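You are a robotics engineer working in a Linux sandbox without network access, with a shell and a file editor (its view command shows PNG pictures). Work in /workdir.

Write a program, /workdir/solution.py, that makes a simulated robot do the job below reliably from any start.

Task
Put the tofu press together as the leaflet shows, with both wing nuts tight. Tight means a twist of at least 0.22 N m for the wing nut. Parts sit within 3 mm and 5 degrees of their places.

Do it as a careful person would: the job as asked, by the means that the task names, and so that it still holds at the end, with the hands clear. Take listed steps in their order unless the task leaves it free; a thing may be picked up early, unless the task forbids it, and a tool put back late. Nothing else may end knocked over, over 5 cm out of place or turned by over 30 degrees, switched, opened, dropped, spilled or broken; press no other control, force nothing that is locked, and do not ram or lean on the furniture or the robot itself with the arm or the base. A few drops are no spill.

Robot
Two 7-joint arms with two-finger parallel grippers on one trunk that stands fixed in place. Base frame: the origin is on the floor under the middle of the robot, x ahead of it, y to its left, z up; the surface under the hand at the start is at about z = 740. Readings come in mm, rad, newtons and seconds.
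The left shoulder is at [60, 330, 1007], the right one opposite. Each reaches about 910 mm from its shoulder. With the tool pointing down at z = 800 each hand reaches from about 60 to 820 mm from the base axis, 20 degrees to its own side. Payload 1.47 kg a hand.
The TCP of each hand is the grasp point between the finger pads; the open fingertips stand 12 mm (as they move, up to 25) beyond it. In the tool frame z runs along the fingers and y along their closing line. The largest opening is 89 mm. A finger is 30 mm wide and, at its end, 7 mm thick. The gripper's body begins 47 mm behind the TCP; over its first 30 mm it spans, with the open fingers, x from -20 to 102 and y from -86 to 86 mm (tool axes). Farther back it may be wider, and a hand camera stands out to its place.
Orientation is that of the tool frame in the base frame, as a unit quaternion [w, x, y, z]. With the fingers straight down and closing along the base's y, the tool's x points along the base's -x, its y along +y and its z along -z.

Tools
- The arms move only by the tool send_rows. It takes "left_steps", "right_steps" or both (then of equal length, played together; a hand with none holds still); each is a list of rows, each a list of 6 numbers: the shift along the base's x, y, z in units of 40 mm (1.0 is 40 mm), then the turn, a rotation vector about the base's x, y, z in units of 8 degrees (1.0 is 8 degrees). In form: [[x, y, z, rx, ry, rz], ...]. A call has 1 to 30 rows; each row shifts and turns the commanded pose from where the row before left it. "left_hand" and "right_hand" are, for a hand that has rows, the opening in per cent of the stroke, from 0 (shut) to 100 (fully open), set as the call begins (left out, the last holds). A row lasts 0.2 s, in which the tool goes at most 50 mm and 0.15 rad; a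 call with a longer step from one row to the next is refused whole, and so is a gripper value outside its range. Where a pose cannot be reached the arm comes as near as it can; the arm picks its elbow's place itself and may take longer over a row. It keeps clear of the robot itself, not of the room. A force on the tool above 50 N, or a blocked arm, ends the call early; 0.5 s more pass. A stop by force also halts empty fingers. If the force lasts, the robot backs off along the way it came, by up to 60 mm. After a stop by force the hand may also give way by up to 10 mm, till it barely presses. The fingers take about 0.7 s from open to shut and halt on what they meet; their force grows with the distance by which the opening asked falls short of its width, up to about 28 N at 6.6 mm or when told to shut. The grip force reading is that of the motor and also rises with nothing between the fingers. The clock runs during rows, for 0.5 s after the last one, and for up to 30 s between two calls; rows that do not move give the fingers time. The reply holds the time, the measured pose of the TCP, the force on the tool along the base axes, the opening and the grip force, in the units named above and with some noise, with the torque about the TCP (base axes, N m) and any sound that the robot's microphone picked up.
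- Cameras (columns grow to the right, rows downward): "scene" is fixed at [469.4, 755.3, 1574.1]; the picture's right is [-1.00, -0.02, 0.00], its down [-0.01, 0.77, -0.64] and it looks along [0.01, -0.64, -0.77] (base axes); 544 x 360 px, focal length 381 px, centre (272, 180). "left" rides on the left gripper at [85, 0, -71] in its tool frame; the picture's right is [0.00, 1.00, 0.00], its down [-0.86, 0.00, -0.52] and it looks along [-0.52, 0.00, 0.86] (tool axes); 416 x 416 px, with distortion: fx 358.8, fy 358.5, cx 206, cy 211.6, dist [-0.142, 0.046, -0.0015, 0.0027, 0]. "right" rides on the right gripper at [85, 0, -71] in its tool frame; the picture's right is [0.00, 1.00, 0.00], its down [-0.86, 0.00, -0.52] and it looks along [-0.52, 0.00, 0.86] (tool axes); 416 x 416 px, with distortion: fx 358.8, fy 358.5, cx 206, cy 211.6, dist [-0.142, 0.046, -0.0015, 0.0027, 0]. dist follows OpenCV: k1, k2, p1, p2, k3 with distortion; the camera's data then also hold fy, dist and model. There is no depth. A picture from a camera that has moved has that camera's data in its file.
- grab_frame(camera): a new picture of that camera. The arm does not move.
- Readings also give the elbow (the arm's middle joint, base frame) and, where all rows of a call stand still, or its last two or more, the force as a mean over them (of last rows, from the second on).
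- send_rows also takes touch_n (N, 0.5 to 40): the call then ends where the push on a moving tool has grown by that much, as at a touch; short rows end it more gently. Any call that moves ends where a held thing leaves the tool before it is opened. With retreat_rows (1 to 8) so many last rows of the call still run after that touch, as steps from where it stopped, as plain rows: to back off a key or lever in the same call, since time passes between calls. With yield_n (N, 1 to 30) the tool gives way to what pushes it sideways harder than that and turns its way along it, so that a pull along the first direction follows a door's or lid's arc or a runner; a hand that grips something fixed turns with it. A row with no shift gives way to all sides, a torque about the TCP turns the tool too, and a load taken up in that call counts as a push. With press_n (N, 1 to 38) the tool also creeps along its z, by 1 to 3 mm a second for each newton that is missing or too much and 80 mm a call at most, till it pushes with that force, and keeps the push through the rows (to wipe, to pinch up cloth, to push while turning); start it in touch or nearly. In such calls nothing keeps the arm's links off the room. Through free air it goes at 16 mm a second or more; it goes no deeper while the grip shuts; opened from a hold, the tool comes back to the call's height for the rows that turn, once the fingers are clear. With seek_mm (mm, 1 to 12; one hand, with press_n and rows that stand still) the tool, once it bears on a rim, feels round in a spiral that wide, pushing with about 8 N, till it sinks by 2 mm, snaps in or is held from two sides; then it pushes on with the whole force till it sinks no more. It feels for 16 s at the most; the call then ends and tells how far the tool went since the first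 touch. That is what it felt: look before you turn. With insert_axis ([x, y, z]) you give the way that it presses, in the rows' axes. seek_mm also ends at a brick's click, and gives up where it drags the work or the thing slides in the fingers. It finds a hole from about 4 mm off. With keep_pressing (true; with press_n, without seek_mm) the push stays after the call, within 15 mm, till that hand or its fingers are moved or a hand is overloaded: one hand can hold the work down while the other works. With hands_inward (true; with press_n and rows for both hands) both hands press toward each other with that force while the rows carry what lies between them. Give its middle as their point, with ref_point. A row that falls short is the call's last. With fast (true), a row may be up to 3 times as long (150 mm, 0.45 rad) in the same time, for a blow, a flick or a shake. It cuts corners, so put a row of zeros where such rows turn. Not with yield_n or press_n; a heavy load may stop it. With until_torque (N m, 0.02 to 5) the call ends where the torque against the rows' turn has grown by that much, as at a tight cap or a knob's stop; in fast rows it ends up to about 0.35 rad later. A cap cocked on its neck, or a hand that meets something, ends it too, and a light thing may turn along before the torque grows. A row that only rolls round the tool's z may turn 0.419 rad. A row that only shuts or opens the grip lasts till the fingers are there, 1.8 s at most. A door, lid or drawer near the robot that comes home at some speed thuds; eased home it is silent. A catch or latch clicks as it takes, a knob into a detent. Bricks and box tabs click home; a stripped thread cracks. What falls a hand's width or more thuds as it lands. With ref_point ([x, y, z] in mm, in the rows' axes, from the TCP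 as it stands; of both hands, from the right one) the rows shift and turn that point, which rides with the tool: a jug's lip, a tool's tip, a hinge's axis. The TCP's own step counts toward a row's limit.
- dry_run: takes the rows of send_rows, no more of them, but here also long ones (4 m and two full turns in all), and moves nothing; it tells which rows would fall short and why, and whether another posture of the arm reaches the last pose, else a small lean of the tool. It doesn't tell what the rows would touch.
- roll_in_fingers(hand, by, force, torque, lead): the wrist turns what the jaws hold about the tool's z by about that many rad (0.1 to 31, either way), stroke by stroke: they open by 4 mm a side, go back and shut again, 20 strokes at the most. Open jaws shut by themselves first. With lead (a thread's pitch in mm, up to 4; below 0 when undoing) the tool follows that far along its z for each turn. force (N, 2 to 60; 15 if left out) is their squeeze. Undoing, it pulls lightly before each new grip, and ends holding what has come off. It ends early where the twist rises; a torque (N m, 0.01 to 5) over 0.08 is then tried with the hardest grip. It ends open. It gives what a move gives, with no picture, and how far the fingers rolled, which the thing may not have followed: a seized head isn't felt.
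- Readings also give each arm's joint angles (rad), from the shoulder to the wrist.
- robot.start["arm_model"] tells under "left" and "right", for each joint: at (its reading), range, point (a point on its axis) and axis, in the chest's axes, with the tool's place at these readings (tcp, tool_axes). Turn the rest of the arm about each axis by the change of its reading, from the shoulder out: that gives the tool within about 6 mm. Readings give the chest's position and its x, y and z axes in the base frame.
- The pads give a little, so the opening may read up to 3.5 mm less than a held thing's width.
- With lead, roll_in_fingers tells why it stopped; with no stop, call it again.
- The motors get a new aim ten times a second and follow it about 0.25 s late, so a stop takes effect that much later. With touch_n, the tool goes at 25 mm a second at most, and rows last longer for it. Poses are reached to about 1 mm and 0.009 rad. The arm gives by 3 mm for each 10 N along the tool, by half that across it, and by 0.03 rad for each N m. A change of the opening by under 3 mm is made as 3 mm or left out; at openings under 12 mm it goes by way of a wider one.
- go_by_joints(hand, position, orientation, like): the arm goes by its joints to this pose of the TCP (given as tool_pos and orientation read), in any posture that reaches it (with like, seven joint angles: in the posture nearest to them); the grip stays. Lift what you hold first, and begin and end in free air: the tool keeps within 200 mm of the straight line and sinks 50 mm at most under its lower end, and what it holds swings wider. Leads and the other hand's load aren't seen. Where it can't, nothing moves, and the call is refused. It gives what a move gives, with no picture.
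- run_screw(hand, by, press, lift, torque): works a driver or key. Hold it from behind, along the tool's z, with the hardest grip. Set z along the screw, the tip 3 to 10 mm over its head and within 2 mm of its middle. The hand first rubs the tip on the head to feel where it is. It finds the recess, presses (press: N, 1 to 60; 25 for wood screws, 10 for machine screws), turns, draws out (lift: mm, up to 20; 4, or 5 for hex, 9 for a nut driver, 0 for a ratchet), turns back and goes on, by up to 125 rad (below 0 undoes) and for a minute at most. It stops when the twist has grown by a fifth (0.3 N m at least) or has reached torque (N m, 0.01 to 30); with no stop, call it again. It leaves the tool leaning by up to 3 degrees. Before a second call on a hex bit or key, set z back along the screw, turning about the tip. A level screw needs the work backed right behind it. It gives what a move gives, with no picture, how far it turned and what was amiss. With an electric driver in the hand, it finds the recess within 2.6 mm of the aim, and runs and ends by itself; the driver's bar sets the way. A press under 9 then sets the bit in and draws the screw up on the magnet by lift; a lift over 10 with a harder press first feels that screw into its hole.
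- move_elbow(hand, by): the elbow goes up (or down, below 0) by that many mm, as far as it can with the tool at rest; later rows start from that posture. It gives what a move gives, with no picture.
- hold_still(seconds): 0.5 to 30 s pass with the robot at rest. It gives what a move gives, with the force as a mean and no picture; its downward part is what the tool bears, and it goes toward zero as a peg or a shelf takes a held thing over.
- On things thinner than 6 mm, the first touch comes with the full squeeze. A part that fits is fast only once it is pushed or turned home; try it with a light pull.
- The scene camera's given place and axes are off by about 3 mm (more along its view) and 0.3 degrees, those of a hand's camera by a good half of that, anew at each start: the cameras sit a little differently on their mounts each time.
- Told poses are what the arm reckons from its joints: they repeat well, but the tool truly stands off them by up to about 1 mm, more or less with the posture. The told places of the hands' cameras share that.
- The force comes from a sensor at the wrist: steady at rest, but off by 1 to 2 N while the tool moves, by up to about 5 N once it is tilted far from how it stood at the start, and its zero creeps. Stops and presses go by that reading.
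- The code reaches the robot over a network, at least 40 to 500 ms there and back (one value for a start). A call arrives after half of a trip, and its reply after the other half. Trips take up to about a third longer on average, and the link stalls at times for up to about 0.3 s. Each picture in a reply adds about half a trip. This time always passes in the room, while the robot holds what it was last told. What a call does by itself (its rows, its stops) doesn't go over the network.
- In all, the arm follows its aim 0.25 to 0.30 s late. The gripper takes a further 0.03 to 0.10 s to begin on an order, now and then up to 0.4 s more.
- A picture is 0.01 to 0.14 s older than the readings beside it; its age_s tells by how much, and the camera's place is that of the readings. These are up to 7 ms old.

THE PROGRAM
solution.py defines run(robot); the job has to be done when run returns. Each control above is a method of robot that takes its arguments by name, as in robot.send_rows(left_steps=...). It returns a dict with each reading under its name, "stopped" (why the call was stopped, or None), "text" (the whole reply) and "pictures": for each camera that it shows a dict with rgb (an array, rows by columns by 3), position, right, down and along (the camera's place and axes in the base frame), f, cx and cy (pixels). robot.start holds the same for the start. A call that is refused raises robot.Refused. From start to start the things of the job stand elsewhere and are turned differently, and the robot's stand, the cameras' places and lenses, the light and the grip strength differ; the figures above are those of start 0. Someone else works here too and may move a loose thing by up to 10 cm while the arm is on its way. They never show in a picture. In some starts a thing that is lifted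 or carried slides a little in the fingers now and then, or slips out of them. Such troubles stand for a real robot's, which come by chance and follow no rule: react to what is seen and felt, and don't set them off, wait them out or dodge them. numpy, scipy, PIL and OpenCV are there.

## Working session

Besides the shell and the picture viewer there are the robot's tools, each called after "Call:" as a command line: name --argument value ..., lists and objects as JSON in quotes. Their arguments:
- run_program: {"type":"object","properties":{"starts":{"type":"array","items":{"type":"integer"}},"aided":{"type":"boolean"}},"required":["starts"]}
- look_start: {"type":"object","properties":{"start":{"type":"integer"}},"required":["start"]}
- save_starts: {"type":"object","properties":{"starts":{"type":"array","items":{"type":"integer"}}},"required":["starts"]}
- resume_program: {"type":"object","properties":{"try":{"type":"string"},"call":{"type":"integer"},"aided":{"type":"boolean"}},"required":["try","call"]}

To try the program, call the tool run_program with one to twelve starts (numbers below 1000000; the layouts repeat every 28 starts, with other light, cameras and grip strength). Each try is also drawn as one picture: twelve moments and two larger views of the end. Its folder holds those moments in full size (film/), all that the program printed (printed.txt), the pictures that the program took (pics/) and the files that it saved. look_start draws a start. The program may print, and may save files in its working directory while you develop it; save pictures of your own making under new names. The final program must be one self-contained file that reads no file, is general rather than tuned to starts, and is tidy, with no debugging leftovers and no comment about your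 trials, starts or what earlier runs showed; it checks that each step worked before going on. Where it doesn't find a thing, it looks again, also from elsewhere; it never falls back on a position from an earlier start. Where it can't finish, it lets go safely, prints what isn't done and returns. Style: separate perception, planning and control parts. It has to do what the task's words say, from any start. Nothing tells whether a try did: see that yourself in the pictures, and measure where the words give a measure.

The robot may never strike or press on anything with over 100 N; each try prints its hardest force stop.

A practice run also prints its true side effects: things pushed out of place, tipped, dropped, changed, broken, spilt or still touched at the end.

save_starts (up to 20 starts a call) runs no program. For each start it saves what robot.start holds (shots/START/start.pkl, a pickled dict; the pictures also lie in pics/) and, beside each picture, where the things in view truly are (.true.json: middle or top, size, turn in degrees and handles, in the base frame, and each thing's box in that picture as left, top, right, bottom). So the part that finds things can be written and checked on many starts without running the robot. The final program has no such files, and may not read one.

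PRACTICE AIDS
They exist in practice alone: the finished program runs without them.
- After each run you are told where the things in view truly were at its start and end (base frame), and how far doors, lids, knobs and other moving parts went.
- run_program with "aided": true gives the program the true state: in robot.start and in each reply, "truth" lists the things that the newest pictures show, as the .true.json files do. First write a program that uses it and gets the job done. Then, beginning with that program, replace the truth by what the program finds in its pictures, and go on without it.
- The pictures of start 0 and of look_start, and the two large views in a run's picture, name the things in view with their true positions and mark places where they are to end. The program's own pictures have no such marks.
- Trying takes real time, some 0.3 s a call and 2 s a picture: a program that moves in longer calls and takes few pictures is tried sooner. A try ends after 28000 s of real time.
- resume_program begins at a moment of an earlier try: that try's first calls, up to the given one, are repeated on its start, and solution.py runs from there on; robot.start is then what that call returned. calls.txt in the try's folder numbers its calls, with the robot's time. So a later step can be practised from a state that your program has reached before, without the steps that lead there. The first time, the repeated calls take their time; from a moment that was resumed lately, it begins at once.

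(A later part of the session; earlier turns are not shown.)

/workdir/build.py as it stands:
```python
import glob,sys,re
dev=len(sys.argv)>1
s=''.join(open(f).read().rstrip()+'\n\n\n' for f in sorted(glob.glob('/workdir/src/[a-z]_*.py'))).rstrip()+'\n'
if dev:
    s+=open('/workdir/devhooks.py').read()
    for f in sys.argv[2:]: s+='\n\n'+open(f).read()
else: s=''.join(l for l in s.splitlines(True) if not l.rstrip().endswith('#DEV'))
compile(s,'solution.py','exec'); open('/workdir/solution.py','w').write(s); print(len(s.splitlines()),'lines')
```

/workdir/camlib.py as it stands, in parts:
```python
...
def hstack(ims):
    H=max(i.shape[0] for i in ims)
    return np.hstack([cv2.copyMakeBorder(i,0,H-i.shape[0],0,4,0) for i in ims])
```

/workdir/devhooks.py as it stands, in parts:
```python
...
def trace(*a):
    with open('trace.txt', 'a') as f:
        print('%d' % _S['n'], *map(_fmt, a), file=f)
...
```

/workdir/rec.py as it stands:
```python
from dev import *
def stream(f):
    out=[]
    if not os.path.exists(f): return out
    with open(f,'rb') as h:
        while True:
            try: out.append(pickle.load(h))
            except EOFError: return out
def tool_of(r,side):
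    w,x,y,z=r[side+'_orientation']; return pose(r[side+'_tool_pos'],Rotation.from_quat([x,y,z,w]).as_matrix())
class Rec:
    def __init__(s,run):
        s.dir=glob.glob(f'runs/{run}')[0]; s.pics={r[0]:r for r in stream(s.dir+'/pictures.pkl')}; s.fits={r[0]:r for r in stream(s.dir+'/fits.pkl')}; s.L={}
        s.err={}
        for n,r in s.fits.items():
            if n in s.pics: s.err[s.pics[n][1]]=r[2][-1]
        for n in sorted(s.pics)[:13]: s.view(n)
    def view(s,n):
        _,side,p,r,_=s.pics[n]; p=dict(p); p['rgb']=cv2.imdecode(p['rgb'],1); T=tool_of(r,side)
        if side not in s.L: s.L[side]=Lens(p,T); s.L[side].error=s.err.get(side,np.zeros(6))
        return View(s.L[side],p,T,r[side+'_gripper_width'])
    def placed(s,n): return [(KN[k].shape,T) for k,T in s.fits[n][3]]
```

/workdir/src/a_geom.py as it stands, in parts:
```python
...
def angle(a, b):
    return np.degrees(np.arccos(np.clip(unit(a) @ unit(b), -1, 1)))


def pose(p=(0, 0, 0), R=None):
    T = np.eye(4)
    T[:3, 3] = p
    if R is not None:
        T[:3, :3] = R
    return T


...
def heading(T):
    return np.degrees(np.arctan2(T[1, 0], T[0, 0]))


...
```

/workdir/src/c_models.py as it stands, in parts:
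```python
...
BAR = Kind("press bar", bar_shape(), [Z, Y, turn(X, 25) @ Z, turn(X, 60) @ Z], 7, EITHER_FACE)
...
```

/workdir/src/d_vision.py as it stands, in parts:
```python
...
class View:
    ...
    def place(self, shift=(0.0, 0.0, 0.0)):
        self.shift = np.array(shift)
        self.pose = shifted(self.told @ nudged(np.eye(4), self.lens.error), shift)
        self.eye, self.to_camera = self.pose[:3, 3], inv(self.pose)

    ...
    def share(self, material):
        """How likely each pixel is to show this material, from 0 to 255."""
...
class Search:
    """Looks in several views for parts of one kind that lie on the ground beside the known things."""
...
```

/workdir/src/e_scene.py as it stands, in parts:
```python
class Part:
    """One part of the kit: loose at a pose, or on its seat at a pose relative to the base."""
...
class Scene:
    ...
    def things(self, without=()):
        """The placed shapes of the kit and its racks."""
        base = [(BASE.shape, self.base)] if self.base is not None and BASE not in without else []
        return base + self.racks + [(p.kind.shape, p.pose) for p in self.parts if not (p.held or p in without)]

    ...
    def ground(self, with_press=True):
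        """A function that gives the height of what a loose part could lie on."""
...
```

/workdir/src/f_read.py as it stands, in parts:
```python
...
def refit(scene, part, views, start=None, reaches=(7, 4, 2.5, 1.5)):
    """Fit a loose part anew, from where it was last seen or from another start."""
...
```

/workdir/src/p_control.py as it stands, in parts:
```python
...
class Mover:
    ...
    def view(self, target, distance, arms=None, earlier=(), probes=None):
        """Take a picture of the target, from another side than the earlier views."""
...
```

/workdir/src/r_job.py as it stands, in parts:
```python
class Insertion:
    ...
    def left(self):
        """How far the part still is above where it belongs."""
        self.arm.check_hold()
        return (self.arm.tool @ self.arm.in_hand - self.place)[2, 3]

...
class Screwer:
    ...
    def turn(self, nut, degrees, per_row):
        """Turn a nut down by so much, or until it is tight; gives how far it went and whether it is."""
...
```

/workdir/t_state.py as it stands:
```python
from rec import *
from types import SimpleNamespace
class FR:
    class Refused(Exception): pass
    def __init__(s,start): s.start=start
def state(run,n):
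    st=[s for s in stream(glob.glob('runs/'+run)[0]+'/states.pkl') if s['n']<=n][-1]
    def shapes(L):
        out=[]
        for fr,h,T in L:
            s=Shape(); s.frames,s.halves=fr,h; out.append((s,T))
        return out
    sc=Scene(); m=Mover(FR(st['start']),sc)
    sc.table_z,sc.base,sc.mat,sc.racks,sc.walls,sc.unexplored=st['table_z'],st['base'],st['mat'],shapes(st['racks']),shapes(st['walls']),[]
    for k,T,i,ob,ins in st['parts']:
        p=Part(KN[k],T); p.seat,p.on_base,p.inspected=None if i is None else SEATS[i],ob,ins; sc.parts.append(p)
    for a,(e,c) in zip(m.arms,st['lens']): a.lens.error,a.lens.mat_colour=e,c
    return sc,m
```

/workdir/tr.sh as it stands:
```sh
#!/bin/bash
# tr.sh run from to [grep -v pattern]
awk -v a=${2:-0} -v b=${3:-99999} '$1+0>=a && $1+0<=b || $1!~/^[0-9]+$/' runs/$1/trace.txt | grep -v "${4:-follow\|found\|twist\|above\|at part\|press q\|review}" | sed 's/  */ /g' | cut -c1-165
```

View /workdir/tmp/m.png

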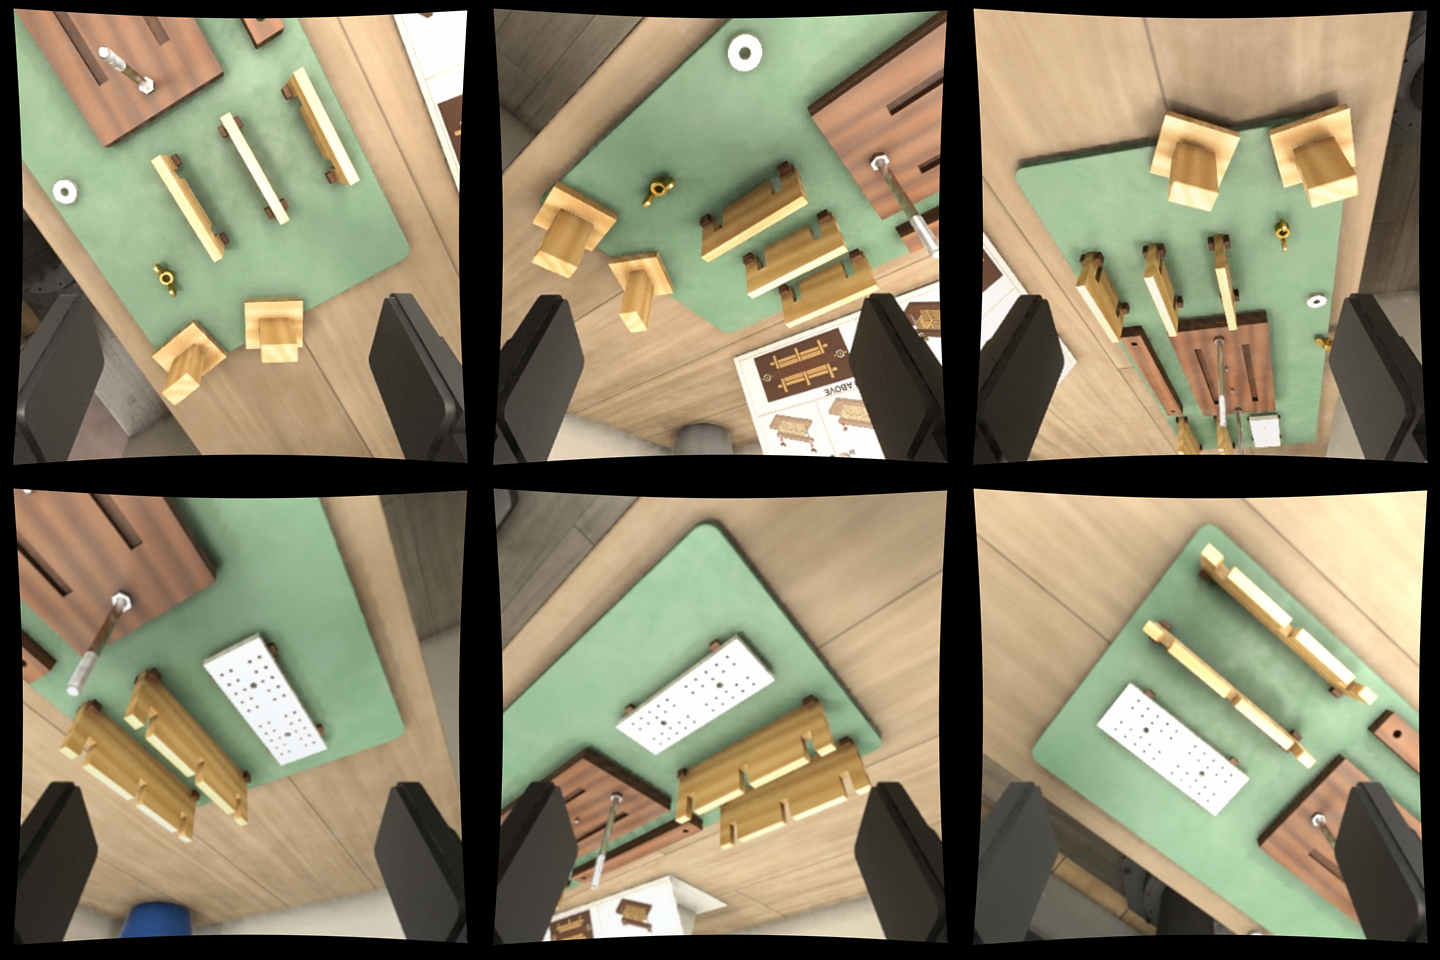

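```bash
cd /workdir && python build.py dev
```

```text
2649 lines
```

Call:
run_program --starts '[114,139]'

```text
start 114: the program ran to its end; ended at 1624 s after 786 calls; force stops 0; side effects: none; picture: runs/025_start114/film.png
truly, at the start (base frame, mm): drain plate middle [605.0, 295.0, 765.0], turned -90.0 degrees; long wall middle [695.0, 295.0, 788.0], turned -90.0 degrees; long wall middle [775.0, 295.0, 788.0], turned -90.0 degrees; short wall middle [625.0, -245.0, 780.0], turned -90.0 degrees; short wall middle [700.0, -245.0, 780.0], turned -90.0 degrees; short wall middle [775.0, -245.0, 780.0], turned -90.0 degrees; pressing lid middle [494.0, -231.0, 791.0], turned -115.0 degrees; pressing lid middle [758.0, -394.0, 791.0], turned -105.0 degrees; press bar middle [775.0, 0.0, 763.0], turned -90.0 degrees; nylon washer middle [530.0, 246.0, 758.0], turned 78.0 degrees; nylon washer middle [455.0, 145.0, 744.0], turned 20.0 degrees; wing nut middle [474.0, 7.0, 750.0], turned -154.0 degrees; wing nut middle [555.0, -300.0, 765.0], turned -90.0 degrees; press base middle [650.0, 0.0, 823.0], turned -90.0 degrees; tofu press board middle [650.0, 0.0, 753.0], turned -90.0 degrees
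truly, at the end (base frame, mm): drain plate middle [649.0, 0.0, 780.0], turned 88.0 degrees; long wall middle [614.0, 2.0, 802.0], turned 88.0 degrees; long wall middle [684.0, 0.0, 802.0], turned -92.0 degrees; short wall middle [649.0, 1.0, 810.0], turned -2.0 degrees; short wall middle [651.0, 79.0, 810.0], turned 178.0 degrees; short wall middle [647.0, -77.0, 810.0], turned 178.0 degrees; pressing lid middle [649.0, -39.0, 821.0], turned -92.0 degrees; pressing lid middle [650.0, 40.0, 821.0], turned -92.0 degrees; press bar middle [648.0, 1.0, 867.0], turned -92.0 degrees; nylon washer middle [652.0, 125.0, 879.0], turned -174.0 degrees; nylon washer middle [644.0, -124.0, 881.0], turned -40.0 degrees; wing nut middle [653.0, 126.0, 894.0], turned 85.0 degrees; wing nut middle [645.0, -124.0, 896.0], turned -8.0 degrees
Trying again: the wing nut is not where it was.
The press is together and tight.

start 139: the program ran to its end; ended at 2027 s after 805 calls; force stops 0; side effects: none; picture: runs/025_start139/film.png
truly, at the start (base frame, mm): drain plate middle [455.0, 345.0, 765.0], turned -90.0 degrees; long wall middle [545.0, 345.0, 788.0], turned -90.0 degrees; long wall middle [625.0, 345.0, 788.0], turned -90.0 degrees; short wall middle [475.0, -195.0, 780.0], turned -90.0 degrees; short wall middle [550.0, -195.0, 780.0], turned -90.0 degrees; short wall middle [625.0, -195.0, 780.0], turned -90.0 degrees; pressing lid middle [500.0, -320.0, 791.0], turned -90.0 degrees; pressing lid middle [600.0, -397.0, 785.0], turned -99.0 degrees; press bar middle [692.0, 77.0, 755.0], turned 89.0 degrees; nylon washer middle [607.0, -43.0, 758.0], turned 83.0 degrees; nylon washer middle [394.0, 209.0, 758.0], turned -123.0 degrees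; wing nut middle [425.0, -323.0, 762.0], turned -28.0 degrees; wing nut middle [405.0, -250.0, 765.0], turned -90.0 degrees; press base middle [500.0, 50.0, 823.0], turned -90.0 degrees; tofu press board middle [500.0, 50.0, 753.0], turned -90.0 degrees
truly, at the end (base frame, mm): drain plate middle [501.0, 49.0, 780.0], turned -91.0 degrees; long wall middle [466.0, 50.0, 802.0], turned 89.0 degrees; long wall middle [536.0, 49.0, 802.0], turned 89.0 degrees; short wall middle [501.0, 49.0, 810.0], turned -1.0 degrees; short wall middle [500.0, -29.0, 810.0], turned 179.0 degrees; short wall middle [502.0, 128.0, 810.0], turned 179.0 degrees; pressing lid middle [501.0, 11.0, 821.0], turned -91.0 degrees; pressing lid middle [501.0, 88.0, 821.0], turned 89.0 degrees; press bar middle [500.0, 49.0, 867.0], turned -91.0 degrees; nylon washer middle [497.0, -75.0, 880.0], turned 131.0 degrees; nylon washer middle [503.0, 174.0, 879.0], turned 12.0 degrees; wing nut middle [503.0, 174.0, 894.0], turned 85.0 degrees; wing nut middle [498.0, -76.0, 895.0], turned 78.0 degrees
The press is together and tight.
```

```bash
cd /workdir; ./tr.sh 025_start114 0 9999 "found\|above\|review\|twist\|push\|confirm\|at part\|press q\|held q\|gripped\|False 0 False\| end " | cut -c1-150; echo; ./tr.sh 025_start139 0 9999 "found\|above\|review\|twist\|push\|confirm\|at part\|press q\|held q\|gripped\|False 0 False\| end \|seated" | cut -c1-150
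```

```text
3 base ([650.2 1.5 774.3] 0.90 0.79 1017)
29 bases [649.6 0.6 775.7] [649.7 -0.1 775.0] ([0.2 -0.4 -2.4 0.1 -0.1 0.0] [0.4 -0.9 0.8 -0.2 -0.1 -0.0])
29 drain plate SEAT left cost 8.6 [604.4 294.6 765.1] tilt 1.3 lean 1.3 0.03 w 58 skew 0 firm True to [649.7 0.3 779.4] 0.03
51 left 0.78 [-0.5 0.2 -0.8 0.1 -0.0 0.1]
55 seated? q 0.82 322 [0.3 -0.6 -0.0 -0.1 -0.0 -0.0]
55 long wall SEAT left cost 3.6 [694.7 294.7 787.3] tilt 0.18 lean 0.18 0.06 w 10 skew 0 firm True to [614.8 0.1 801.3] 0.06
94 seated? q 0.79 406 [0.8 -0.5 -0.1 0.2 -0.1 -0.0]
94 long wall SEAT left cost 28.8 [774.9 294.8 787.2] tilt 0.21 lean 15.6 15.1 w 10 skew -4 firm True to [684.5 0.4 801.5] 0.16
126 seated? q 0.79 365 [0.5 0.1 -0.1 0.1 0.0 -0.1]
126 short wall SEAT right cost 6.3 [624.7 -244.5 779.6] tilt 0.11 lean 0.11 0.07 w 10 skew 0 firm True to [649.6 0.8 809.7] 0.07
149 left 0.41 [0.1 -0.3 -0.4 -0.3 -0.2 0.2]
153 seated? q 0.78 264 [0.5 0.2 -0.0 0.2 0.0 -0.2]
153 short wall SEAT right cost 19.0 [699.7 -244.3 779.6] tilt 0.23 lean 30.0 30.0 w 10 skew 0 firm True to [648.9 78.7 810.0] 0.00
172 left 0.05 [0.1 -0.4 -0.1 0.1 0.1 -0.1]
176 seated? q 0.80 236 [-0.1 0.1 0.0 0.0 0.5 -0.0]
176 short wall SEAT right cost 37.1 [774.8 -244.2 779.6] tilt 0.35 lean 30.3 30.0 w 10 skew -4 firm True to [649.5 -77.5 810.0] 0.08
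198 left 0.71 [-0.6 -0.1 -0.7 0.2 0.1 0.4]
202 seated? q 0.80 223 [0.2 -0.3 0.0 0.1 0.4 -0.3]
202 pressing lid SEAT right cost 4.7 [493.5 -230.6 790.7] tilt 0.10 lean 0.10 0.08 w 20 skew 0 firm True to [649.8 -38.7 820.6] 0.08
224 left 0.31 [-0.9 0.2 -0.3 0.1 0.4 0.0]
228 seated? q 0.53 193 [-0.6 -0.6 0.1 0.0 0.1 0.0]
228 pressing lid SEAT right cost 14.9 [757.9 -393.4 790.7] tilt 0.33 lean 14.9 15.0 w 20 skew 0 firm True to [649.2 40.1 820.5] 0.04
248 left 0.87 [-0.2 0.2 -0.9 0.0 -0.2 0.3]
252 seated? q 0.58 195 [-0.3 -0.5 0.2 -0.1 0.3 -0.1]
252 press bar SEAT left cost 46.7 [774.6 0.5 762.6] tilt 0.55 lean 16.0 15.1 w 30 skew -5 firm True to [649.3 0.8 866.6] 0.07
269 left 0.26 [-0.3 -0.1 -0.3 0.3 0.3 0.1]
273 seated? q 0.77 441 [0.3 -0.2 -0.0 -0.7 -0.1 -0.2]
281 inspect nylon washer [530.0 246.3 757.4] ((0 0.76 0.77) (0 0.76 0.77) (20 0.42 0.72) (25 0.36 0.64))
288 inspect nylon washer [454.6 145.4 743.3] ((0 0.71 0.66) (0 0.70 0.66) (24 0.35 0.62) (23 0.35 0.57))
288 nylon washer SEAT left cost 12.4 [530.0 246.3 757.4] tilt 0.02 lean 0.02 0.07 w 24.5 skew 0 firm True to [649.7 125.6 879.2] 0.07
304 left 1.8 [0.2 -0.0 -1.8 0.2 0.1 -0.4]
308 seated? q 0.74 118 [-0.2 -0.2 0.1 0.0 0.2 -0.0]
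308 nylon washer SEAT right cost 13.9 [454.6 145.4 743.3] tilt 0.04 lean 0.04 0.07 w 24.5 skew 0 firm True to [649.6 -124.0 879.6] 0.07
322 slid q 0.46 89 [0.2 0.4 0.5 -0.0 1.4 0.1]
331 left 2.0 [-0.3 -0.2 -2.0 0.1 0.1 0.1]
335 seated? q 0.76 118 [0.4 0.3 0.0 0.5 -0.6 -0.0]
344 inspect wing nut [554.6 -299.7 764.7] ((0 0.74 0.80) (0 0.74 0.80) (0 0.74 0.80) (0 0.74 0.80))
351 inspect wing nut [472.7 7.8 749.3] ((85 0.69 0.85) (85 0.69 0.85) (85 0.69 0.85) (111 0.37 0.65))
351 wing nut SEAT right cost 6.3 [554.6 -299.7 764.7] tilt 0.04 lean 0.04 0.02 w 15.5 skew 0 firm True to [649.1 -123.9 894.8] 0.02
371 left 7.3 [-0.2 0.8 -7.3 -0.1 -0.1 -0.0]
373 turned 6.6 (0.60 -1.8 3.7) 0.04
375 pulled True 6.6 (-1.2 -1.8 2.2)
378 seated? q 0.69 159 [-0.2 0.2 6.1 0.3 -0.4 2.4]
380 seated? q 0.63 195 [-0.5 0.1 6.3 -0.1 0.1 2.0]
414 wing nut DOWN left cost 90.9 [472.7 7.8 749.3] tilt 85.5 lean 0.00 22.4 w 30.0 skew 0 firm False to [575.1 300.3 761.2] 85.0
425 guess wing nut [473.0 8.0 749.0] q 0.31 p 0.09 n 518
425 TROUBLE the wing nut is not where it was
434 inspect wing nut [471.8 13.4 746.3] ((117 0.67 0.71) (117 0.67 0.71) (117 0.67 0.71) (117 0.67 0.71))
434 wing nut DOWN left cost 101.7 [471.8 13.4 746.3] tilt 117.0 lean 0.00 32.0 w 18.0 skew 0 firm False to [575.1 300.3 764.8] 85.0
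453 guess wing nut [577.0 300.0 763.0] q 0.23 p -0.17 n 539
460 inspect wing nut [583.0 306.1 760.2] ((118 0.72 0.88) (118 0.72 0.88) (118 0.71 0.88) (118 0.72 0.88))
460 wing nut DOWN left cost 65.5 [583.0 306.1 760.2] tilt 117.9 lean 0.02 32.9 w 41 skew 0 firm True to [575.1 300.3 761.2] 85.0
482 guess wing nut [578.0 302.0 760.0] q 0.75 p 0.85 n 556
482 strayed left [-1.9 -0.5 1.4 2.1 0.8 1.2 1.3] [-0.3 -0.0 0.0 2.2 0.2 1.0 1.7]
490 inspect wing nut [578.2 302.1 761.2] ((91 0.66 0.85) (91 0.66 0.85) (70 0.33 0.66) (136 0.33 0.57))
490 wing nut DOWN left cost 61.6 [578.2 302.1 761.2] tilt 90.7 lean 1.6 60.7 w 41 skew 0 firm True to [575.1 300.3 766.6] 30.0
513 guess wing nut [576.0 299.0 767.0] q 0.33 p 0.18 n 579
513 strayed left [-1.5 0.5 2.0 2.3 -0.8 1.1 -1.6] [0.3 -0.2 -0.0 2.3 -0.2 0.9 -2.0]
514 still strayed left [-1.8 0.3 2.2 2.3 -0.5 1.0 -1.7]
524 inspect wing nut [575.7 295.5 764.4] ((0 0.75 0.86) (0 0.75 0.86) (0 0.75 0.86) (0 0.75 0.86))
524 wing nut SEAT left cost 10.9 [575.7 295.5 764.4] tilt 0.07 lean 0.07 0.04 w 15.5 skew 0 firm True to [649.1 126.1 894.6] 0.04
543 left 8.1 [-0.0 -0.0 -8.1 -0.2 -0.1 0.0]
545 turned 7.2 (-2.4 -1.3 2.9) 0.03
547 pulled True 7.2 (-0.60 -2.8 0.30)
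550 seated? q 0.70 164 [-0.6 0.3 7.7 0.0 -0.1 -39.0]
552 seated? q 0.63 196 [0.4 -0.7 7.3 0.0 -0.0 -39.2]
601 seated? q 0.53 189 [0.1 -0.5 0.4 0.2 0.2 76.2]
619 seated? q 0.37 195 [-0.4 0.0 1.5 0.1 0.5 43.1]
631 seated? q 0.37 194 [0.0 -0.6 -0.3 -0.3 -0.6 81.0]
640 STOP stopped in row 13 (left hand): the torque grew by the amount asked; the commanded pose is now the measured one
655 stroke 55.5 True 30 False (-0.80 -0.20 -0.10) 0.24 15.2
659 STOP stopped in row 2 (left hand): the torque grew by the amount asked; the commanded pose is now the measured one
663 stroke 0.92 True 8 True (-1.1 -0.10 0.10) 0.36 15.2
668 seated? q 0.61 189 [-0.7 -0.1 0.7 -0.0 -0.4 54.5]
674 STOP stopped in row 5 (right hand): the torque grew by the amount asked; the commanded pose is now the measured one
689 stroke 14.5 True 30 False (0.50 -0.10 1.7) 0.14 15.2
692 STOP stopped in row 2 (right hand): the torque grew by the amount asked; the commanded pose is now the measured one
707 stroke 1.2 True 30 False (-0.70 -0.10 2.4) 0.19 15.2
710 STOP stopped in row 2 (right hand): the torque grew by the amount asked; the commanded pose is now the measured one
725 stroke 1.5 True 30 False (1.6 0.00 1.5) 0.27 15.2
728 STOP stopped in row 2 (right hand): the torque grew by the amount asked; the commanded pose is now the measured one
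743 stroke 0.63 True 30 False (1.6 0.10 1.4) 0.29 15.2
746 STOP stopped in row 2 (right hand): the torque grew by the amount asked; the commanded pose is now the measured one
759 stroke 0.57 True 26 True (-3.7 -0.10 2.1) 0.41 15.6
766 seated? q 0.45 190 [-0.0 0.0 -0.6 -0.5 0.4 0.0]
771 STOP stopped in row 5 (left hand): the torque grew by the amount asked; the commanded pose is now the measured one
772 stroke 13.9 True 2 True (2.2 -0.90 -0.30) 0.44 15.2

3 base ([498.9 50.1 775.7] 0.94 0.80 908)
29 bases [499.5 49.9 774.4] [500.7 50.4 775.6] ([-0.7 1.8 2.4 0.1 -0.0 -0.1] [-1.8 -1.3 -2.0 -0.0 0.1 0.1])
144 drain plate SEAT left cost 6.9 [455.5 345.2 765.3] tilt 0.10 lean 0.10 0.02 w 58 skew 0 firm True to [500.1 50.1 779.0] 0.02
151 strayed left [-1.5 0.6 1.4 2.4 -0.8 0.8 -1.0] [-0.0 0.1 0.0 2.5 0.0 0.6 -1.6]
167 left 0.55 [-0.5 0.8 -0.5 0.0 0.1 0.1]
171 long wall SEAT left cost 0.70 [546.0 345.8 787.3] tilt 0.23 lean 0.23 0.07 w 10 skew 0 firm True to [465.7 50.4 801.8] 0.07
172 strayed left [-1.8 -0.5 2.3 2.0 0.5 0.9 -1.3] [0.6 0.3 0.0 2.0 0.0 0.8 -1.0]
173 still strayed left [-2.4 -0.3 3.0 2.0 0.1 0.8 -1.1]
205 long wall SEAT left cost 2.0 [625.7 345.2 787.3] tilt 0.11 lean 0.11 0.10 w 10 skew 0 firm True to [535.9 50.4 801.5] 0.10
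237 short wall SEAT right cost 1.3 [476.3 -194.8 779.4] tilt 0.06 lean 0.06 0.05 w 10 skew 0 firm True to [500.5 50.2 809.9] 0.05
238 strayed right [-1.0 -0.5 2.1 2.0 -0.4 0.8 -1.4] [1.2 0.3 -0.0 1.9 -0.9 1.1 -1.1]
239 still strayed right [-1.7 -0.3 2.9 2.0 -0.8 1.0 -1.1]
264 left 0.42 [-0.8 -0.4 -0.4 0.2 0.1 -0.2]
268 short wall SEAT right cost 13.5 [551.6 -194.7 779.3] tilt 0.13 lean 30.1 29.9 w 10 skew 0 firm True to [499.8 -28.2 809.2] 0.07
291 left 0.22 [0.0 0.1 -0.2 0.1 0.3 0.1]
295 short wall SEAT right cost 15.1 [624.2 -195.0 778.8] tilt 0.10 lean 30.0 30.0 w 10 skew 0 firm True to [499.8 127.8 808.8] 0.04
316 left 0.66 [0.2 -0.7 -0.7 -0.3 0.1 0.1]
320 pressing lid SEAT right cost 1.3 [499.2 -319.9 790.1] tilt 0.24 lean 0.24 0.07 w 20 skew 0 firm True to [500.3 10.9 819.9] 0.07
339 left 0.70 [-0.6 -1.3 -0.7 0.2 -0.1 0.3]
343 pressing lid SEAT right cost 4.6 [598.8 -396.6 784.3] tilt 15.3 lean 2.1 15.0 w 20 skew 0 firm True to [499.6 89.2 819.9] 0.11
366 left 0.75 [0.0 0.1 -0.8 0.1 0.3 -0.0]
370 press bar DOWN left cost 48.8 [696.1 192.1 754.1] tilt 90.0 lean 15.0 50.0 w 18 skew 0 firm True to [516.0 350.0 793.2] 40.0
390 guess press bar [515.0 351.0 792.0] q 0.09 p -0.16 n 755
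390 press bar SEAT left cost 2.4 [406.0 361.5 762.9] tilt 0.14 lean 0.14 0.11 w 30 skew 0 firm True to [499.5 50.4 865.9] 0.11
413 left 0.50 [0.5 0.2 -0.5 -0.0 0.1 0.0]
428 inspect nylon washer [394.2 209.1 757.0] ((0 0.78 0.72) (0 0.77 0.72) (22 0.42 0.70) (22 0.44 0.71))
438 inspect nylon washer [606.6 -43.0 756.7] ((0 0.74 0.76) (0 0.73 0.76) (22 0.37 0.65) (23 0.37 0.66))
438 nylon washer SEAT left cost 10.8 [394.2 209.1 757.0] tilt 0.03 lean 0.03 0.04 w 24.5 skew 0 firm True to [500.6 175.4 879.8] 0.04
459 left 1.6 [0.1 0.1 -1.6 0.1 -0.0 0.2]
463 nylon washer SEAT right cost 13.0 [606.6 -43.0 756.7] tilt 0.03 lean 0.03 0.02 w 24.5 skew 0 firm True to [501.0 -74.5 879.5] 0.02
485 left 2.1 [0.4 0.1 -2.1 0.2 -0.0 -0.2]
498 inspect wing nut [404.0 -249.9 764.0] ((0 0.76 0.83) (0 0.76 0.83) (0 0.76 0.83) (0 0.76 0.83))
504 inspect wing nut [426.1 -323.3 761.1] ((89 0.66 0.80) (89 0.66 0.80) (89 0.66 0.79) (89 0.66 0.80))
504 wing nut SEAT right cost 5.4 [404.0 -249.9 764.0] tilt 0.10 lean 0.10 0.01 w 15.5 skew 0 firm True to [499.8 -75.2 894.2] 0.01
526 left 7.7 [0.0 0.0 -7.7 -0.1 -0.1 0.3]
528 turned 7.0 (-1.2 -1.9 3.4) -0.03
530 pulled True 7.0 (-0.80 -0.60 -0.20)
577 wing nut DOWN right cost 77.3 [426.1 -323.3 761.1] tilt 89.4 lean 1.6 59.4 w 41 skew 0 firm True to [424.8 -159.7 766.2] 30.0
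602 guess wing nut [423.0 -159.0 765.0] q 0.36 p 0.17 n 563
610 inspect wing nut [420.1 -154.9 764.0] ((0 0.76 0.83) (0 0.76 0.83) (0 0.75 0.83) (0 0.75 0.83))
610 wing nut SEAT left cost 6.3 [420.1 -154.9 764.0] tilt 0.06 lean 0.06 0.02 w 15.5 skew 0 firm True to [499.4 175.1 894.0] 0.02
633 left 7.9 [0.2 -1.0 -7.9 -0.4 -0.1 0.2]
635 turned 6.9 (-3.4 -0.20 4.5) 0.00
637 pulled True 6.9 (-1.4 -1.8 0.50)
738 STOP stopped in row 17 (right hand): the torque grew by the amount asked; the commanded pose is now the measured one
753 stroke 72.2 True 30 False (-0.20 0.50 0.10) 0.03 15.2
757 STOP stopped in row 8 (right hand): the torque grew by the amount asked; the commanded pose is now the measured one
772 stroke 32.9 True 30 False (-0.80 0.20 0.50) 0.21 15.2
775 STOP stopped in row 2 (right hand): the torque grew by the amount asked; the commanded pose is now the measured one
781 stroke 0.52 True 12 True (0.00 0.20 0.30) 0.45 15.7
790 STOP stopped in row 5 (left hand): the torque grew by the amount asked; the commanded pose is now the measured one
792 stroke 13.0 True 4 True (0.20 1.0 0.70) 0.41 15.7
```

View /workdir/runs/025_start139/film.png

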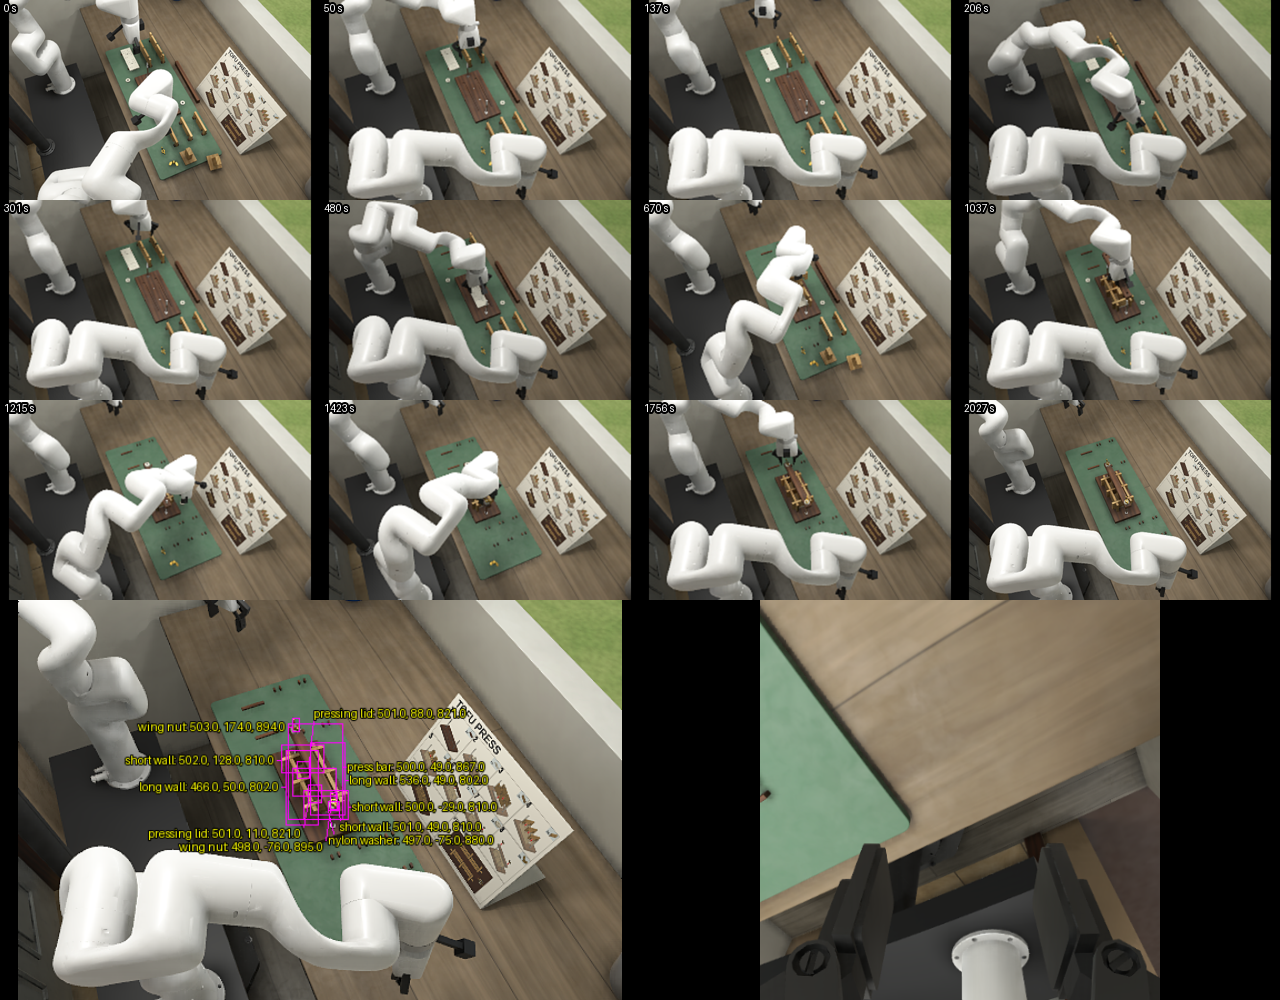

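```bash
cd /workdir && for r in 025_start114:596 025_start139:690 024_start117:660; do python - <<EOF
run,a="$r".split(':')
out='';
for l in open(f'runs/{run}/trace.txt'):
    w=l.split()
    if not w[0].isdigit() or int(w[0])<int(a): continue
    if w[1]=='twist': out+=w[2]+' '
    elif w[1] in('stroke',): out+='| '+' '.join(w[1:])+'\n'
    elif w[1]=='press': out+=w[0]+' press '+' '.join(w[3:])+'\n'
    elif w[1]=='seated?': out+='    nut '+' '.join(w[3:])+'\n'
    elif w[1]=='end' and 'nut' in l: out+='    end nut '+' '.join(w[4:])+'\n'
print(run);print(out)
EOF
done; ./tr.sh 025_start139 0 145 "zzz" | grep -v "review" | cut -c1-120
```

```text
025_start114
| stroke 81.4 False 0 False (-0.60 0.20 -0.10) -0.03 15.2
601 press 0.71 [-0.1 0.3 0.0 0.0 0.0 -0.1]
    nut 0.53 189 [0.1 -0.5 0.4 0.2 0.2 76.2]
| stroke 114.7 False 0 False (-1.0 -0.30 0.10) -0.02 15.2
| stroke 65.3 False 0 False (-1.4 -1.7 0.10) -0.02 15.2
619 press 0.66 [-0.2 0.7 0.5 0.0 0.0 0.1]
    nut 0.37 195 [-0.4 0.0 1.5 0.1 0.5 43.1]
| stroke 180 False 0 False (0.00 0.40 1.5) 0.04 15.2
631 press 0.69 [0.1 -0.9 -0.3 0.0 -0.0 -0.1]
    nut 0.37 194 [0.0 -0.6 -0.3 -0.3 -0.6 81.0]
0.13 0.12 0.11 0.12 0.13 0.13 0.17 0.14 0.18 0.17 0.19 0.19 0.22 0.23 0.24 | stroke 55.5 True 30 False (-0.80 -0.20 -0.10) 0.24 15.2
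0.02 0.24 0.29 0.35 | stroke 0.92 True 8 True (-1.1 -0.10 0.10) 0.36 15.2
668 press 0.65 [-0.1 1.1 0.3 -0.0 -0.0 0.0]
    nut 0.61 189 [-0.7 -0.1 0.7 -0.0 -0.4 54.5]
0.08 0.08 0.07 0.08 0.07 0.10 0.08 0.09 0.07 0.09 0.09 0.09 0.10 0.09 0.09 | stroke 14.5 True 30 False (0.50 -0.10 1.7) 0.14 15.2
0.11 0.12 0.13 0.11 0.13 0.13 0.14 0.14 0.17 0.14 0.16 0.14 0.16 0.15 0.15 | stroke 1.2 True 30 False (-0.70 -0.10 2.4) 0.19 15.2
0.14 0.14 0.16 0.14 0.17 0.16 0.19 0.16 0.17 0.22 0.19 0.20 0.22 0.18 0.22 | stroke 1.5 True 30 False (1.6 0.00 1.5) 0.27 15.2
0.19 0.19 0.21 0.27 0.23 0.26 0.23 0.23 0.23 0.25 0.23 0.23 0.21 0.23 0.24 | stroke 0.63 True 30 False (1.6 0.10 1.4) 0.29 15.2
0.18 0.23 0.28 0.31 0.32 0.31 0.31 0.32 0.30 0.32 0.32 0.32 0.37 | stroke 0.57 True 26 True (-3.7 -0.10 2.1) 0.41 15.6
766 press 0.72 [-0.2 -0.8 -0.6 -0.0 -0.1 -0.4]
    nut 0.45 190 [-0.0 0.0 -0.6 -0.5 0.4 0.0]
0.44 | stroke 13.9 True 2 True (2.2 -0.90 -0.30) 0.44 15.2
783 press 0.69 [0.1 0.1 -0.0 -0.0 -0.0 -0.7]
    end nut 0.73 780 [-0.1 -0.3 0.7 0.5 0.2 83.5]
    end nut 0.63 550 [-0.1 -0.2 -0.9 0.1 -0.3 -2.9]

025_start139
| stroke 180 False 0 False (-0.50 -2.0 0.70) 0.02 15.2
701 press 0.69 [-0.8 -0.2 -1.0 -0.1 -0.0 -0.4]
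    nut 0.39 195 [-0.2 0.1 1.0 0.5 0.1 -31.1]
| stroke 131.0 False 0 False (-3.8 -4.0 1.5) -0.02 15.2
| stroke 49.0 False 0 False (-0.50 0.30 0.50) -0.07 15.2
719 press 0.75 [0.7 0.5 0.8 0.1 0.0 0.1]
    nut 0.41 196 [0.2 0.3 0.1 0.1 0.1 -13.0]
| stroke 180 False 0 False (0.20 -0.30 -0.30) 0.10 15.2
729 press 0.69 [-0.9 -0.4 -0.8 -0.1 -0.1 -0.2]
    nut 0.38 194 [-0.2 -0.0 0.4 0.6 0.0 -26.4]
0.09 0.11 0.14 0.14 0.15 0.15 0.14 0.14 0.12 0.14 0.15 0.14 0.13 0.22 0.11 | stroke 72.2 True 30 False (-0.20 0.50 0.10) 0.03 15.2
0.15 0.24 0.23 0.22 0.16 0.19 0.17 0.25 0.17 0.17 0.21 0.17 0.27 0.23 0.28 | stroke 32.9 True 30 False (-0.80 0.20 0.50) 0.21 15.2
0.28 0.21 0.16 0.16 0.30 0.53 | stroke 0.52 True 12 True (0.00 0.20 0.30) 0.45 15.7
786 press 0.76 [1.5 0.1 0.8 0.0 -0.1 0.0]
    nut 0.66 189 [-0.4 -0.0 -0.9 -0.1 -0.6 -0.4]
0.05 0.45 | stroke 13.0 True 4 True (0.20 1.0 0.70) 0.41 15.7
802 press 0.75 [-0.1 0.2 -0.1 0.0 -0.0 -0.1]
    end nut 0.73 738 [-0.0 -0.1 -0.3 -0.1 0.1 -10.9]
    end nut 0.71 434 [0.1 -0.2 -0.6 0.1 -0.3 -3.3]

024_start117
| stroke 52.7 False 0 False (-0.60 -0.90 1.0) -0.02 15.2
665 press 0.66 [-0.0 -0.5 0.2 0.0 -0.0 0.3]
    nut 0.57 189 [-0.2 0.6 0.1 0.3 0.1 1.8]
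| stroke 180 False 0 False (0.00 2.3 0.90) 0.05 15.2
675 press 0.63 [0.5 0.6 -0.4 -0.0 0.1 -0.3]
    nut 0.51 190 [-0.1 0.2 -0.4 0.7 0.1 -89.7]
0.15 0.13 0.11 0.17 0.20 0.25 0.17 0.20 0.25 0.36 | stroke 58.4 True 20 True (-1.4 0.40 2.1) 0.36 15.2
693 press 0.68 [-0.0 -0.6 0.2 -0.0 -0.1 0.0]
    nut 0.57 189 [-0.5 0.6 -0.7 -0.2 0.1 14.2]
0.15 0.15 0.11 0.18 0.08 0.20 0.20 0.20 0.08 0.11 0.22 0.10 0.26 0.23 0.28 | stroke 13.3 True 30 False (-2.6 0.40 1.2) 0.28 15.6
0.11 0.20 0.34 | stroke 10.3 True 6 True (-0.10 -0.70 0.70) 0.34 15.6
723 press 0.59 [0.3 0.5 -0.2 -0.0 0.0 -0.2]
    nut 0.42 195 [-0.8 0.1 -0.9 1.1 -0.6 19.1]
0.25 0.50 | stroke 9.2 True 4 True (0.10 -2.0 0.90) 0.49 15.6
744 press 0.64 [-0.6 -0.3 0.2 0.1 0.0 -0.0]
    end nut 0.61 702 [0.2 0.3 -0.2 -0.1 -0.5 -33.2]
    end nut 0.66 723 [-0.1 0.3 -0.2 0.3 0.0 19.4]

3 base ([498.9 50.1 775.7] 0.94 0.80 908)
29 found drain plate [455.0 346.0 764.0] q 0.95 p 0.98 n 490
29 found long wall [626.0 345.0 787.0] q 0.86 p 0.90 n 1051
29 found long wall [546.0 345.0 787.0] q 0.86 p 0.90 n 1025
29 found pressing lid [599.0 -397.0 785.0] q 0.74 p 0.93 n 610
29 found pressing lid [499.0 -320.0 791.0] q 0.73 p 0.92 n 630
29 found short wall [549.0 -195.0 779.0] q 0.85 p 0.82 n 613
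29 found short wall [624.0 -195.0 779.0] q 0.83 p 0.84 n 614
29 found short wall [474.0 -195.0 779.0] q 0.82 p 0.76 n 531
29 found nylon washer [394.0 209.0 757.0] q 0.84 p 0.77 n 199
29 found nylon washer [606.0 -43.0 756.0] q 0.83 p 0.71 n 133
29 found wing nut [404.0 -250.0 764.0] q 0.79 p 0.74 n 594
29 found wing nut [424.0 -323.0 761.0] q 0.72 p 0.86 n 596
29 bases [499.5 49.9 774.4] [500.7 50.4 775.6] ([-0.7 1.8 2.4 0.1 -0.0 -0.1] [-1.8 -1.3 -2.0 -0.0 0.1 0.1])
144 found press bar [696.0 192.0 754.0] q 0.63 p 0.65 n 378
144 drain plate SEAT left cost 6.9 [455.5 345.2 765.3] tilt 0.10 lean 0.10 0.02 w 58 skew 0 firm True to [500.1 50.1 779
```

```bash
cd /workdir && cat > tmp/s9.py <<'EOF'
from t_state import *
run='025_start139'
R=Rec(run); sc,m=state(run,150)
ns=[n for n in sorted(R.pics) if n<=29]
V={n:R.view(n) for n in ns}
for a in m.arms: R.L[a.side].error=a.lens.error
for v in V.values(): v.place()
right=[V[n] for n in ns if R.pics[n][1]=='right']; left=[V[n] for n in ns if R.pics[n][1]=='left']
mid=right[-6:-3]+left[-6:-3]
cols=dict(mat=(0,160,0),table=(150,150,150),dark=(30,30,140),light=(0,220,255),brass=(255,0,255),white=(255,255,255),black=(60,30,0))
cls=lambda v:sum(v.share(k)[...,None]/255*np.array(c) for k,c in cols.items()).astype(np.uint8)
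if __name__=='__main__':
  cv2.imwrite('tmp/m.png',cv2.resize(np.vstack([np.hstack([v.image[...,::-1].astype(np.uint8) for v in mid]),np.hstack([cls(v) for v in mid])]),None,fx=.7,fy=.7))
  sc.parts=[p for p in sc.parts if p.kind is not BAR]
  c=sc.base[:3,3]; g=sc.ground()
  for perch in BAR.perches:
    s=Search(BAR,mid,sc.things()+sc.walls,lambda sp:g(sp)+perch)
    for f in s.run(c[:2]-260,c[:2]+260,10): print(perch,f.pose[:3,3].round(),round(angle(f.pose[:3,2],Z)),round(heading(f.pose)),'%.2f %.2f %d'%(f.quality,f.purity,f.count))
  T=pose([692,77,755],turn(Z,89)@turn(X,90))
  f=refit(sc,Part(BAR,T),mid); print(f.pose[:3,3],f.quality,f.purity,f.count)
EOF
PYTHONPATH=$PYTHONPATH:/workdir python tmp/s9.py; sed -n 1,75p src/c_models.py
```

```text
0 [692.  77. 754.] 90 89 0.91 0.88 646
0 [696. 239. 755.] 90 89 0.58 0.54 393
0 [695.  74. 750.] 28 -91 0.45 0.76 620
0 [695.  75. 753.] 59 89 0.41 0.78 563
0 [694.  80. 753.] 21 89 0.41 0.80 638
0 [693. 161. 756.] 22 89 0.37 0.57 446
0 [697. 242. 759.] 50 -92 0.33 0.63 378
0 [695. 182. 757.] 60 89 0.30 0.49 377
0 [697. 245. 755.] 61 88 0.25 0.47 400
0 [710. 248. 748.] 1 85 0.22 0.45 414
[692.   76.9 754.1] 0.9193949070896473 0.9026081361933662 766
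TABLE_Z = 740.0                 # a first guess; the level is measured from the press base
MAT_HALF, MAT_THICKNESS = (420.0, 160.0), 14.0
BASE_THICKNESS, LEAFLET_HEIGHT = 22.0, 320.0
BASE_TOP = MAT_THICKNESS + BASE_THICKNESS
ROD_X, ROD_TOP = 125.0, 117.0   # from the middle of the base's top face
THREAD_PITCH, GROOVE_DEPTH = 1.25, 8.0
STROKE = 89.0
HALF_TURN = [np.eye(3), turn(Z, 180)]
ON_EDGE = pose(R=turn(X, 90))


class Kind:
    """A sort of part: its shape, the turns that leave it alike, and the ways it may lie."""

    def __init__(self, name, shape, ups, step, symmetry=HALF_TURN, is_round=False, perches=(0,)):
        self.name, self.shape, self.ups, self.step = name, shape, unit(ups), step
        self.symmetry, self.is_round, self.perches = symmetry, is_round, perches
        self.corners = shape.corners().reshape(-1, 3)
        self.radius = np.linalg.norm(self.corners, axis=1).max()
        self.small = self.radius < 30
        self.skin = shape.skin(min(9.0, self.radius / 3.5))

    def attitudes(self, askew=False):
        """Rotations that cover the ways in which such a part may lie: by itself or, askew, on other things."""
        count, found = int(np.clip(self.radius * 0.7, 18, 90)) // 2 * 2, []
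        rolled = [turn(axis, a) @ Z for axis in (X, Y)[:1 + (self.radius < 60)] for a in range(0, 181, 18)]
        for up in rolled if askew and not self.small else self.ups:
            alike = any(np.allclose(S @ up, up) for S in self.symmetry[1:])
            yaws = np.arange(count // 2 if alike else count) * 360 / count
            found += [turn(Z, a) @ swing(up, Z) for a in (yaws[:1] if alike and self.is_round else yaws)]
        return np.array(found)

    def nearest(self, T, like):
        """The pose that looks the same as T and is turned most like the other."""
        R = max((T[:3, :3] @ S for S in self.symmetry), key=lambda R: np.trace(R.T @ like[:3, :3]))
        if self.is_round:
            axis = R[:, 2] * np.sign(R[:, 2] @ like[:3, 2] + 1e-9)
            R = swing(like[:3, 2], axis) @ like[:3, :3]
        return pose(T[:3, 3], R)


def leaning(*tilts, count=4):
    """Directions that lean from z by these angles, all round half of the compass."""
    return [turn(Z, 180 * i / count) @ turn(Y, t) @ Z for t in tilts for i in range(count)]


def slab(shape, a, b, low, high):
    return shape.box([-a, -b, low], [a, b, high]).prism(rectangle(a, b), low, high)


def wall_shape(length, height, notches, frame):
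    a, h, floor = length / 2, height / 2, height / 2 - 27.3
    shape = Shape("light").box([-a, -h, -5], [a, floor, 5], frame)
    outline, end = [(-a, -h), (a, -h), (a, h)], a
    for x in notches:
        side = [(6.9, h), (5.55, h - 2.6), (5.55, floor)]
        outline += [(x + u, v) for u, v in side] + [(x - u, v) for u, v in side[::-1]]
        shape.box([x + 6, floor, -5], [end, h, 5], frame)
        end = x - 6
    return shape.box([-a, floor, -5], [end, h, 5], frame).prism(outline + [(-a, h)], -5, 5, frame)


def base_shape():
    shape = Shape("dark", 5).box([-150, -70, -BASE_THICKNESS], [150, 70, 0]).prism(rectangle(149.9, 69.9), -19, 0)
    for k in (-1, 1):
        shape.opening(rectangle(100.7, 5.6, (0, 35 * k)), 0)
        shape.box([k * ROD_X - 3.6, -3.6, 0], [k * ROD_X + 3.6, 3.6, ROD_TOP])
        shape.box([k * ROD_X - 7, -7, 0], [k * ROD_X + 7, 7, 6])
    return shape


def plate_shape():
    shape = slab(Shape("white", 4), 83, 29, -4, 4)
    return shape.bore(3.5, (39, 0), -4, 4).bore(3.5, (-39, 0), -4, 4)
```

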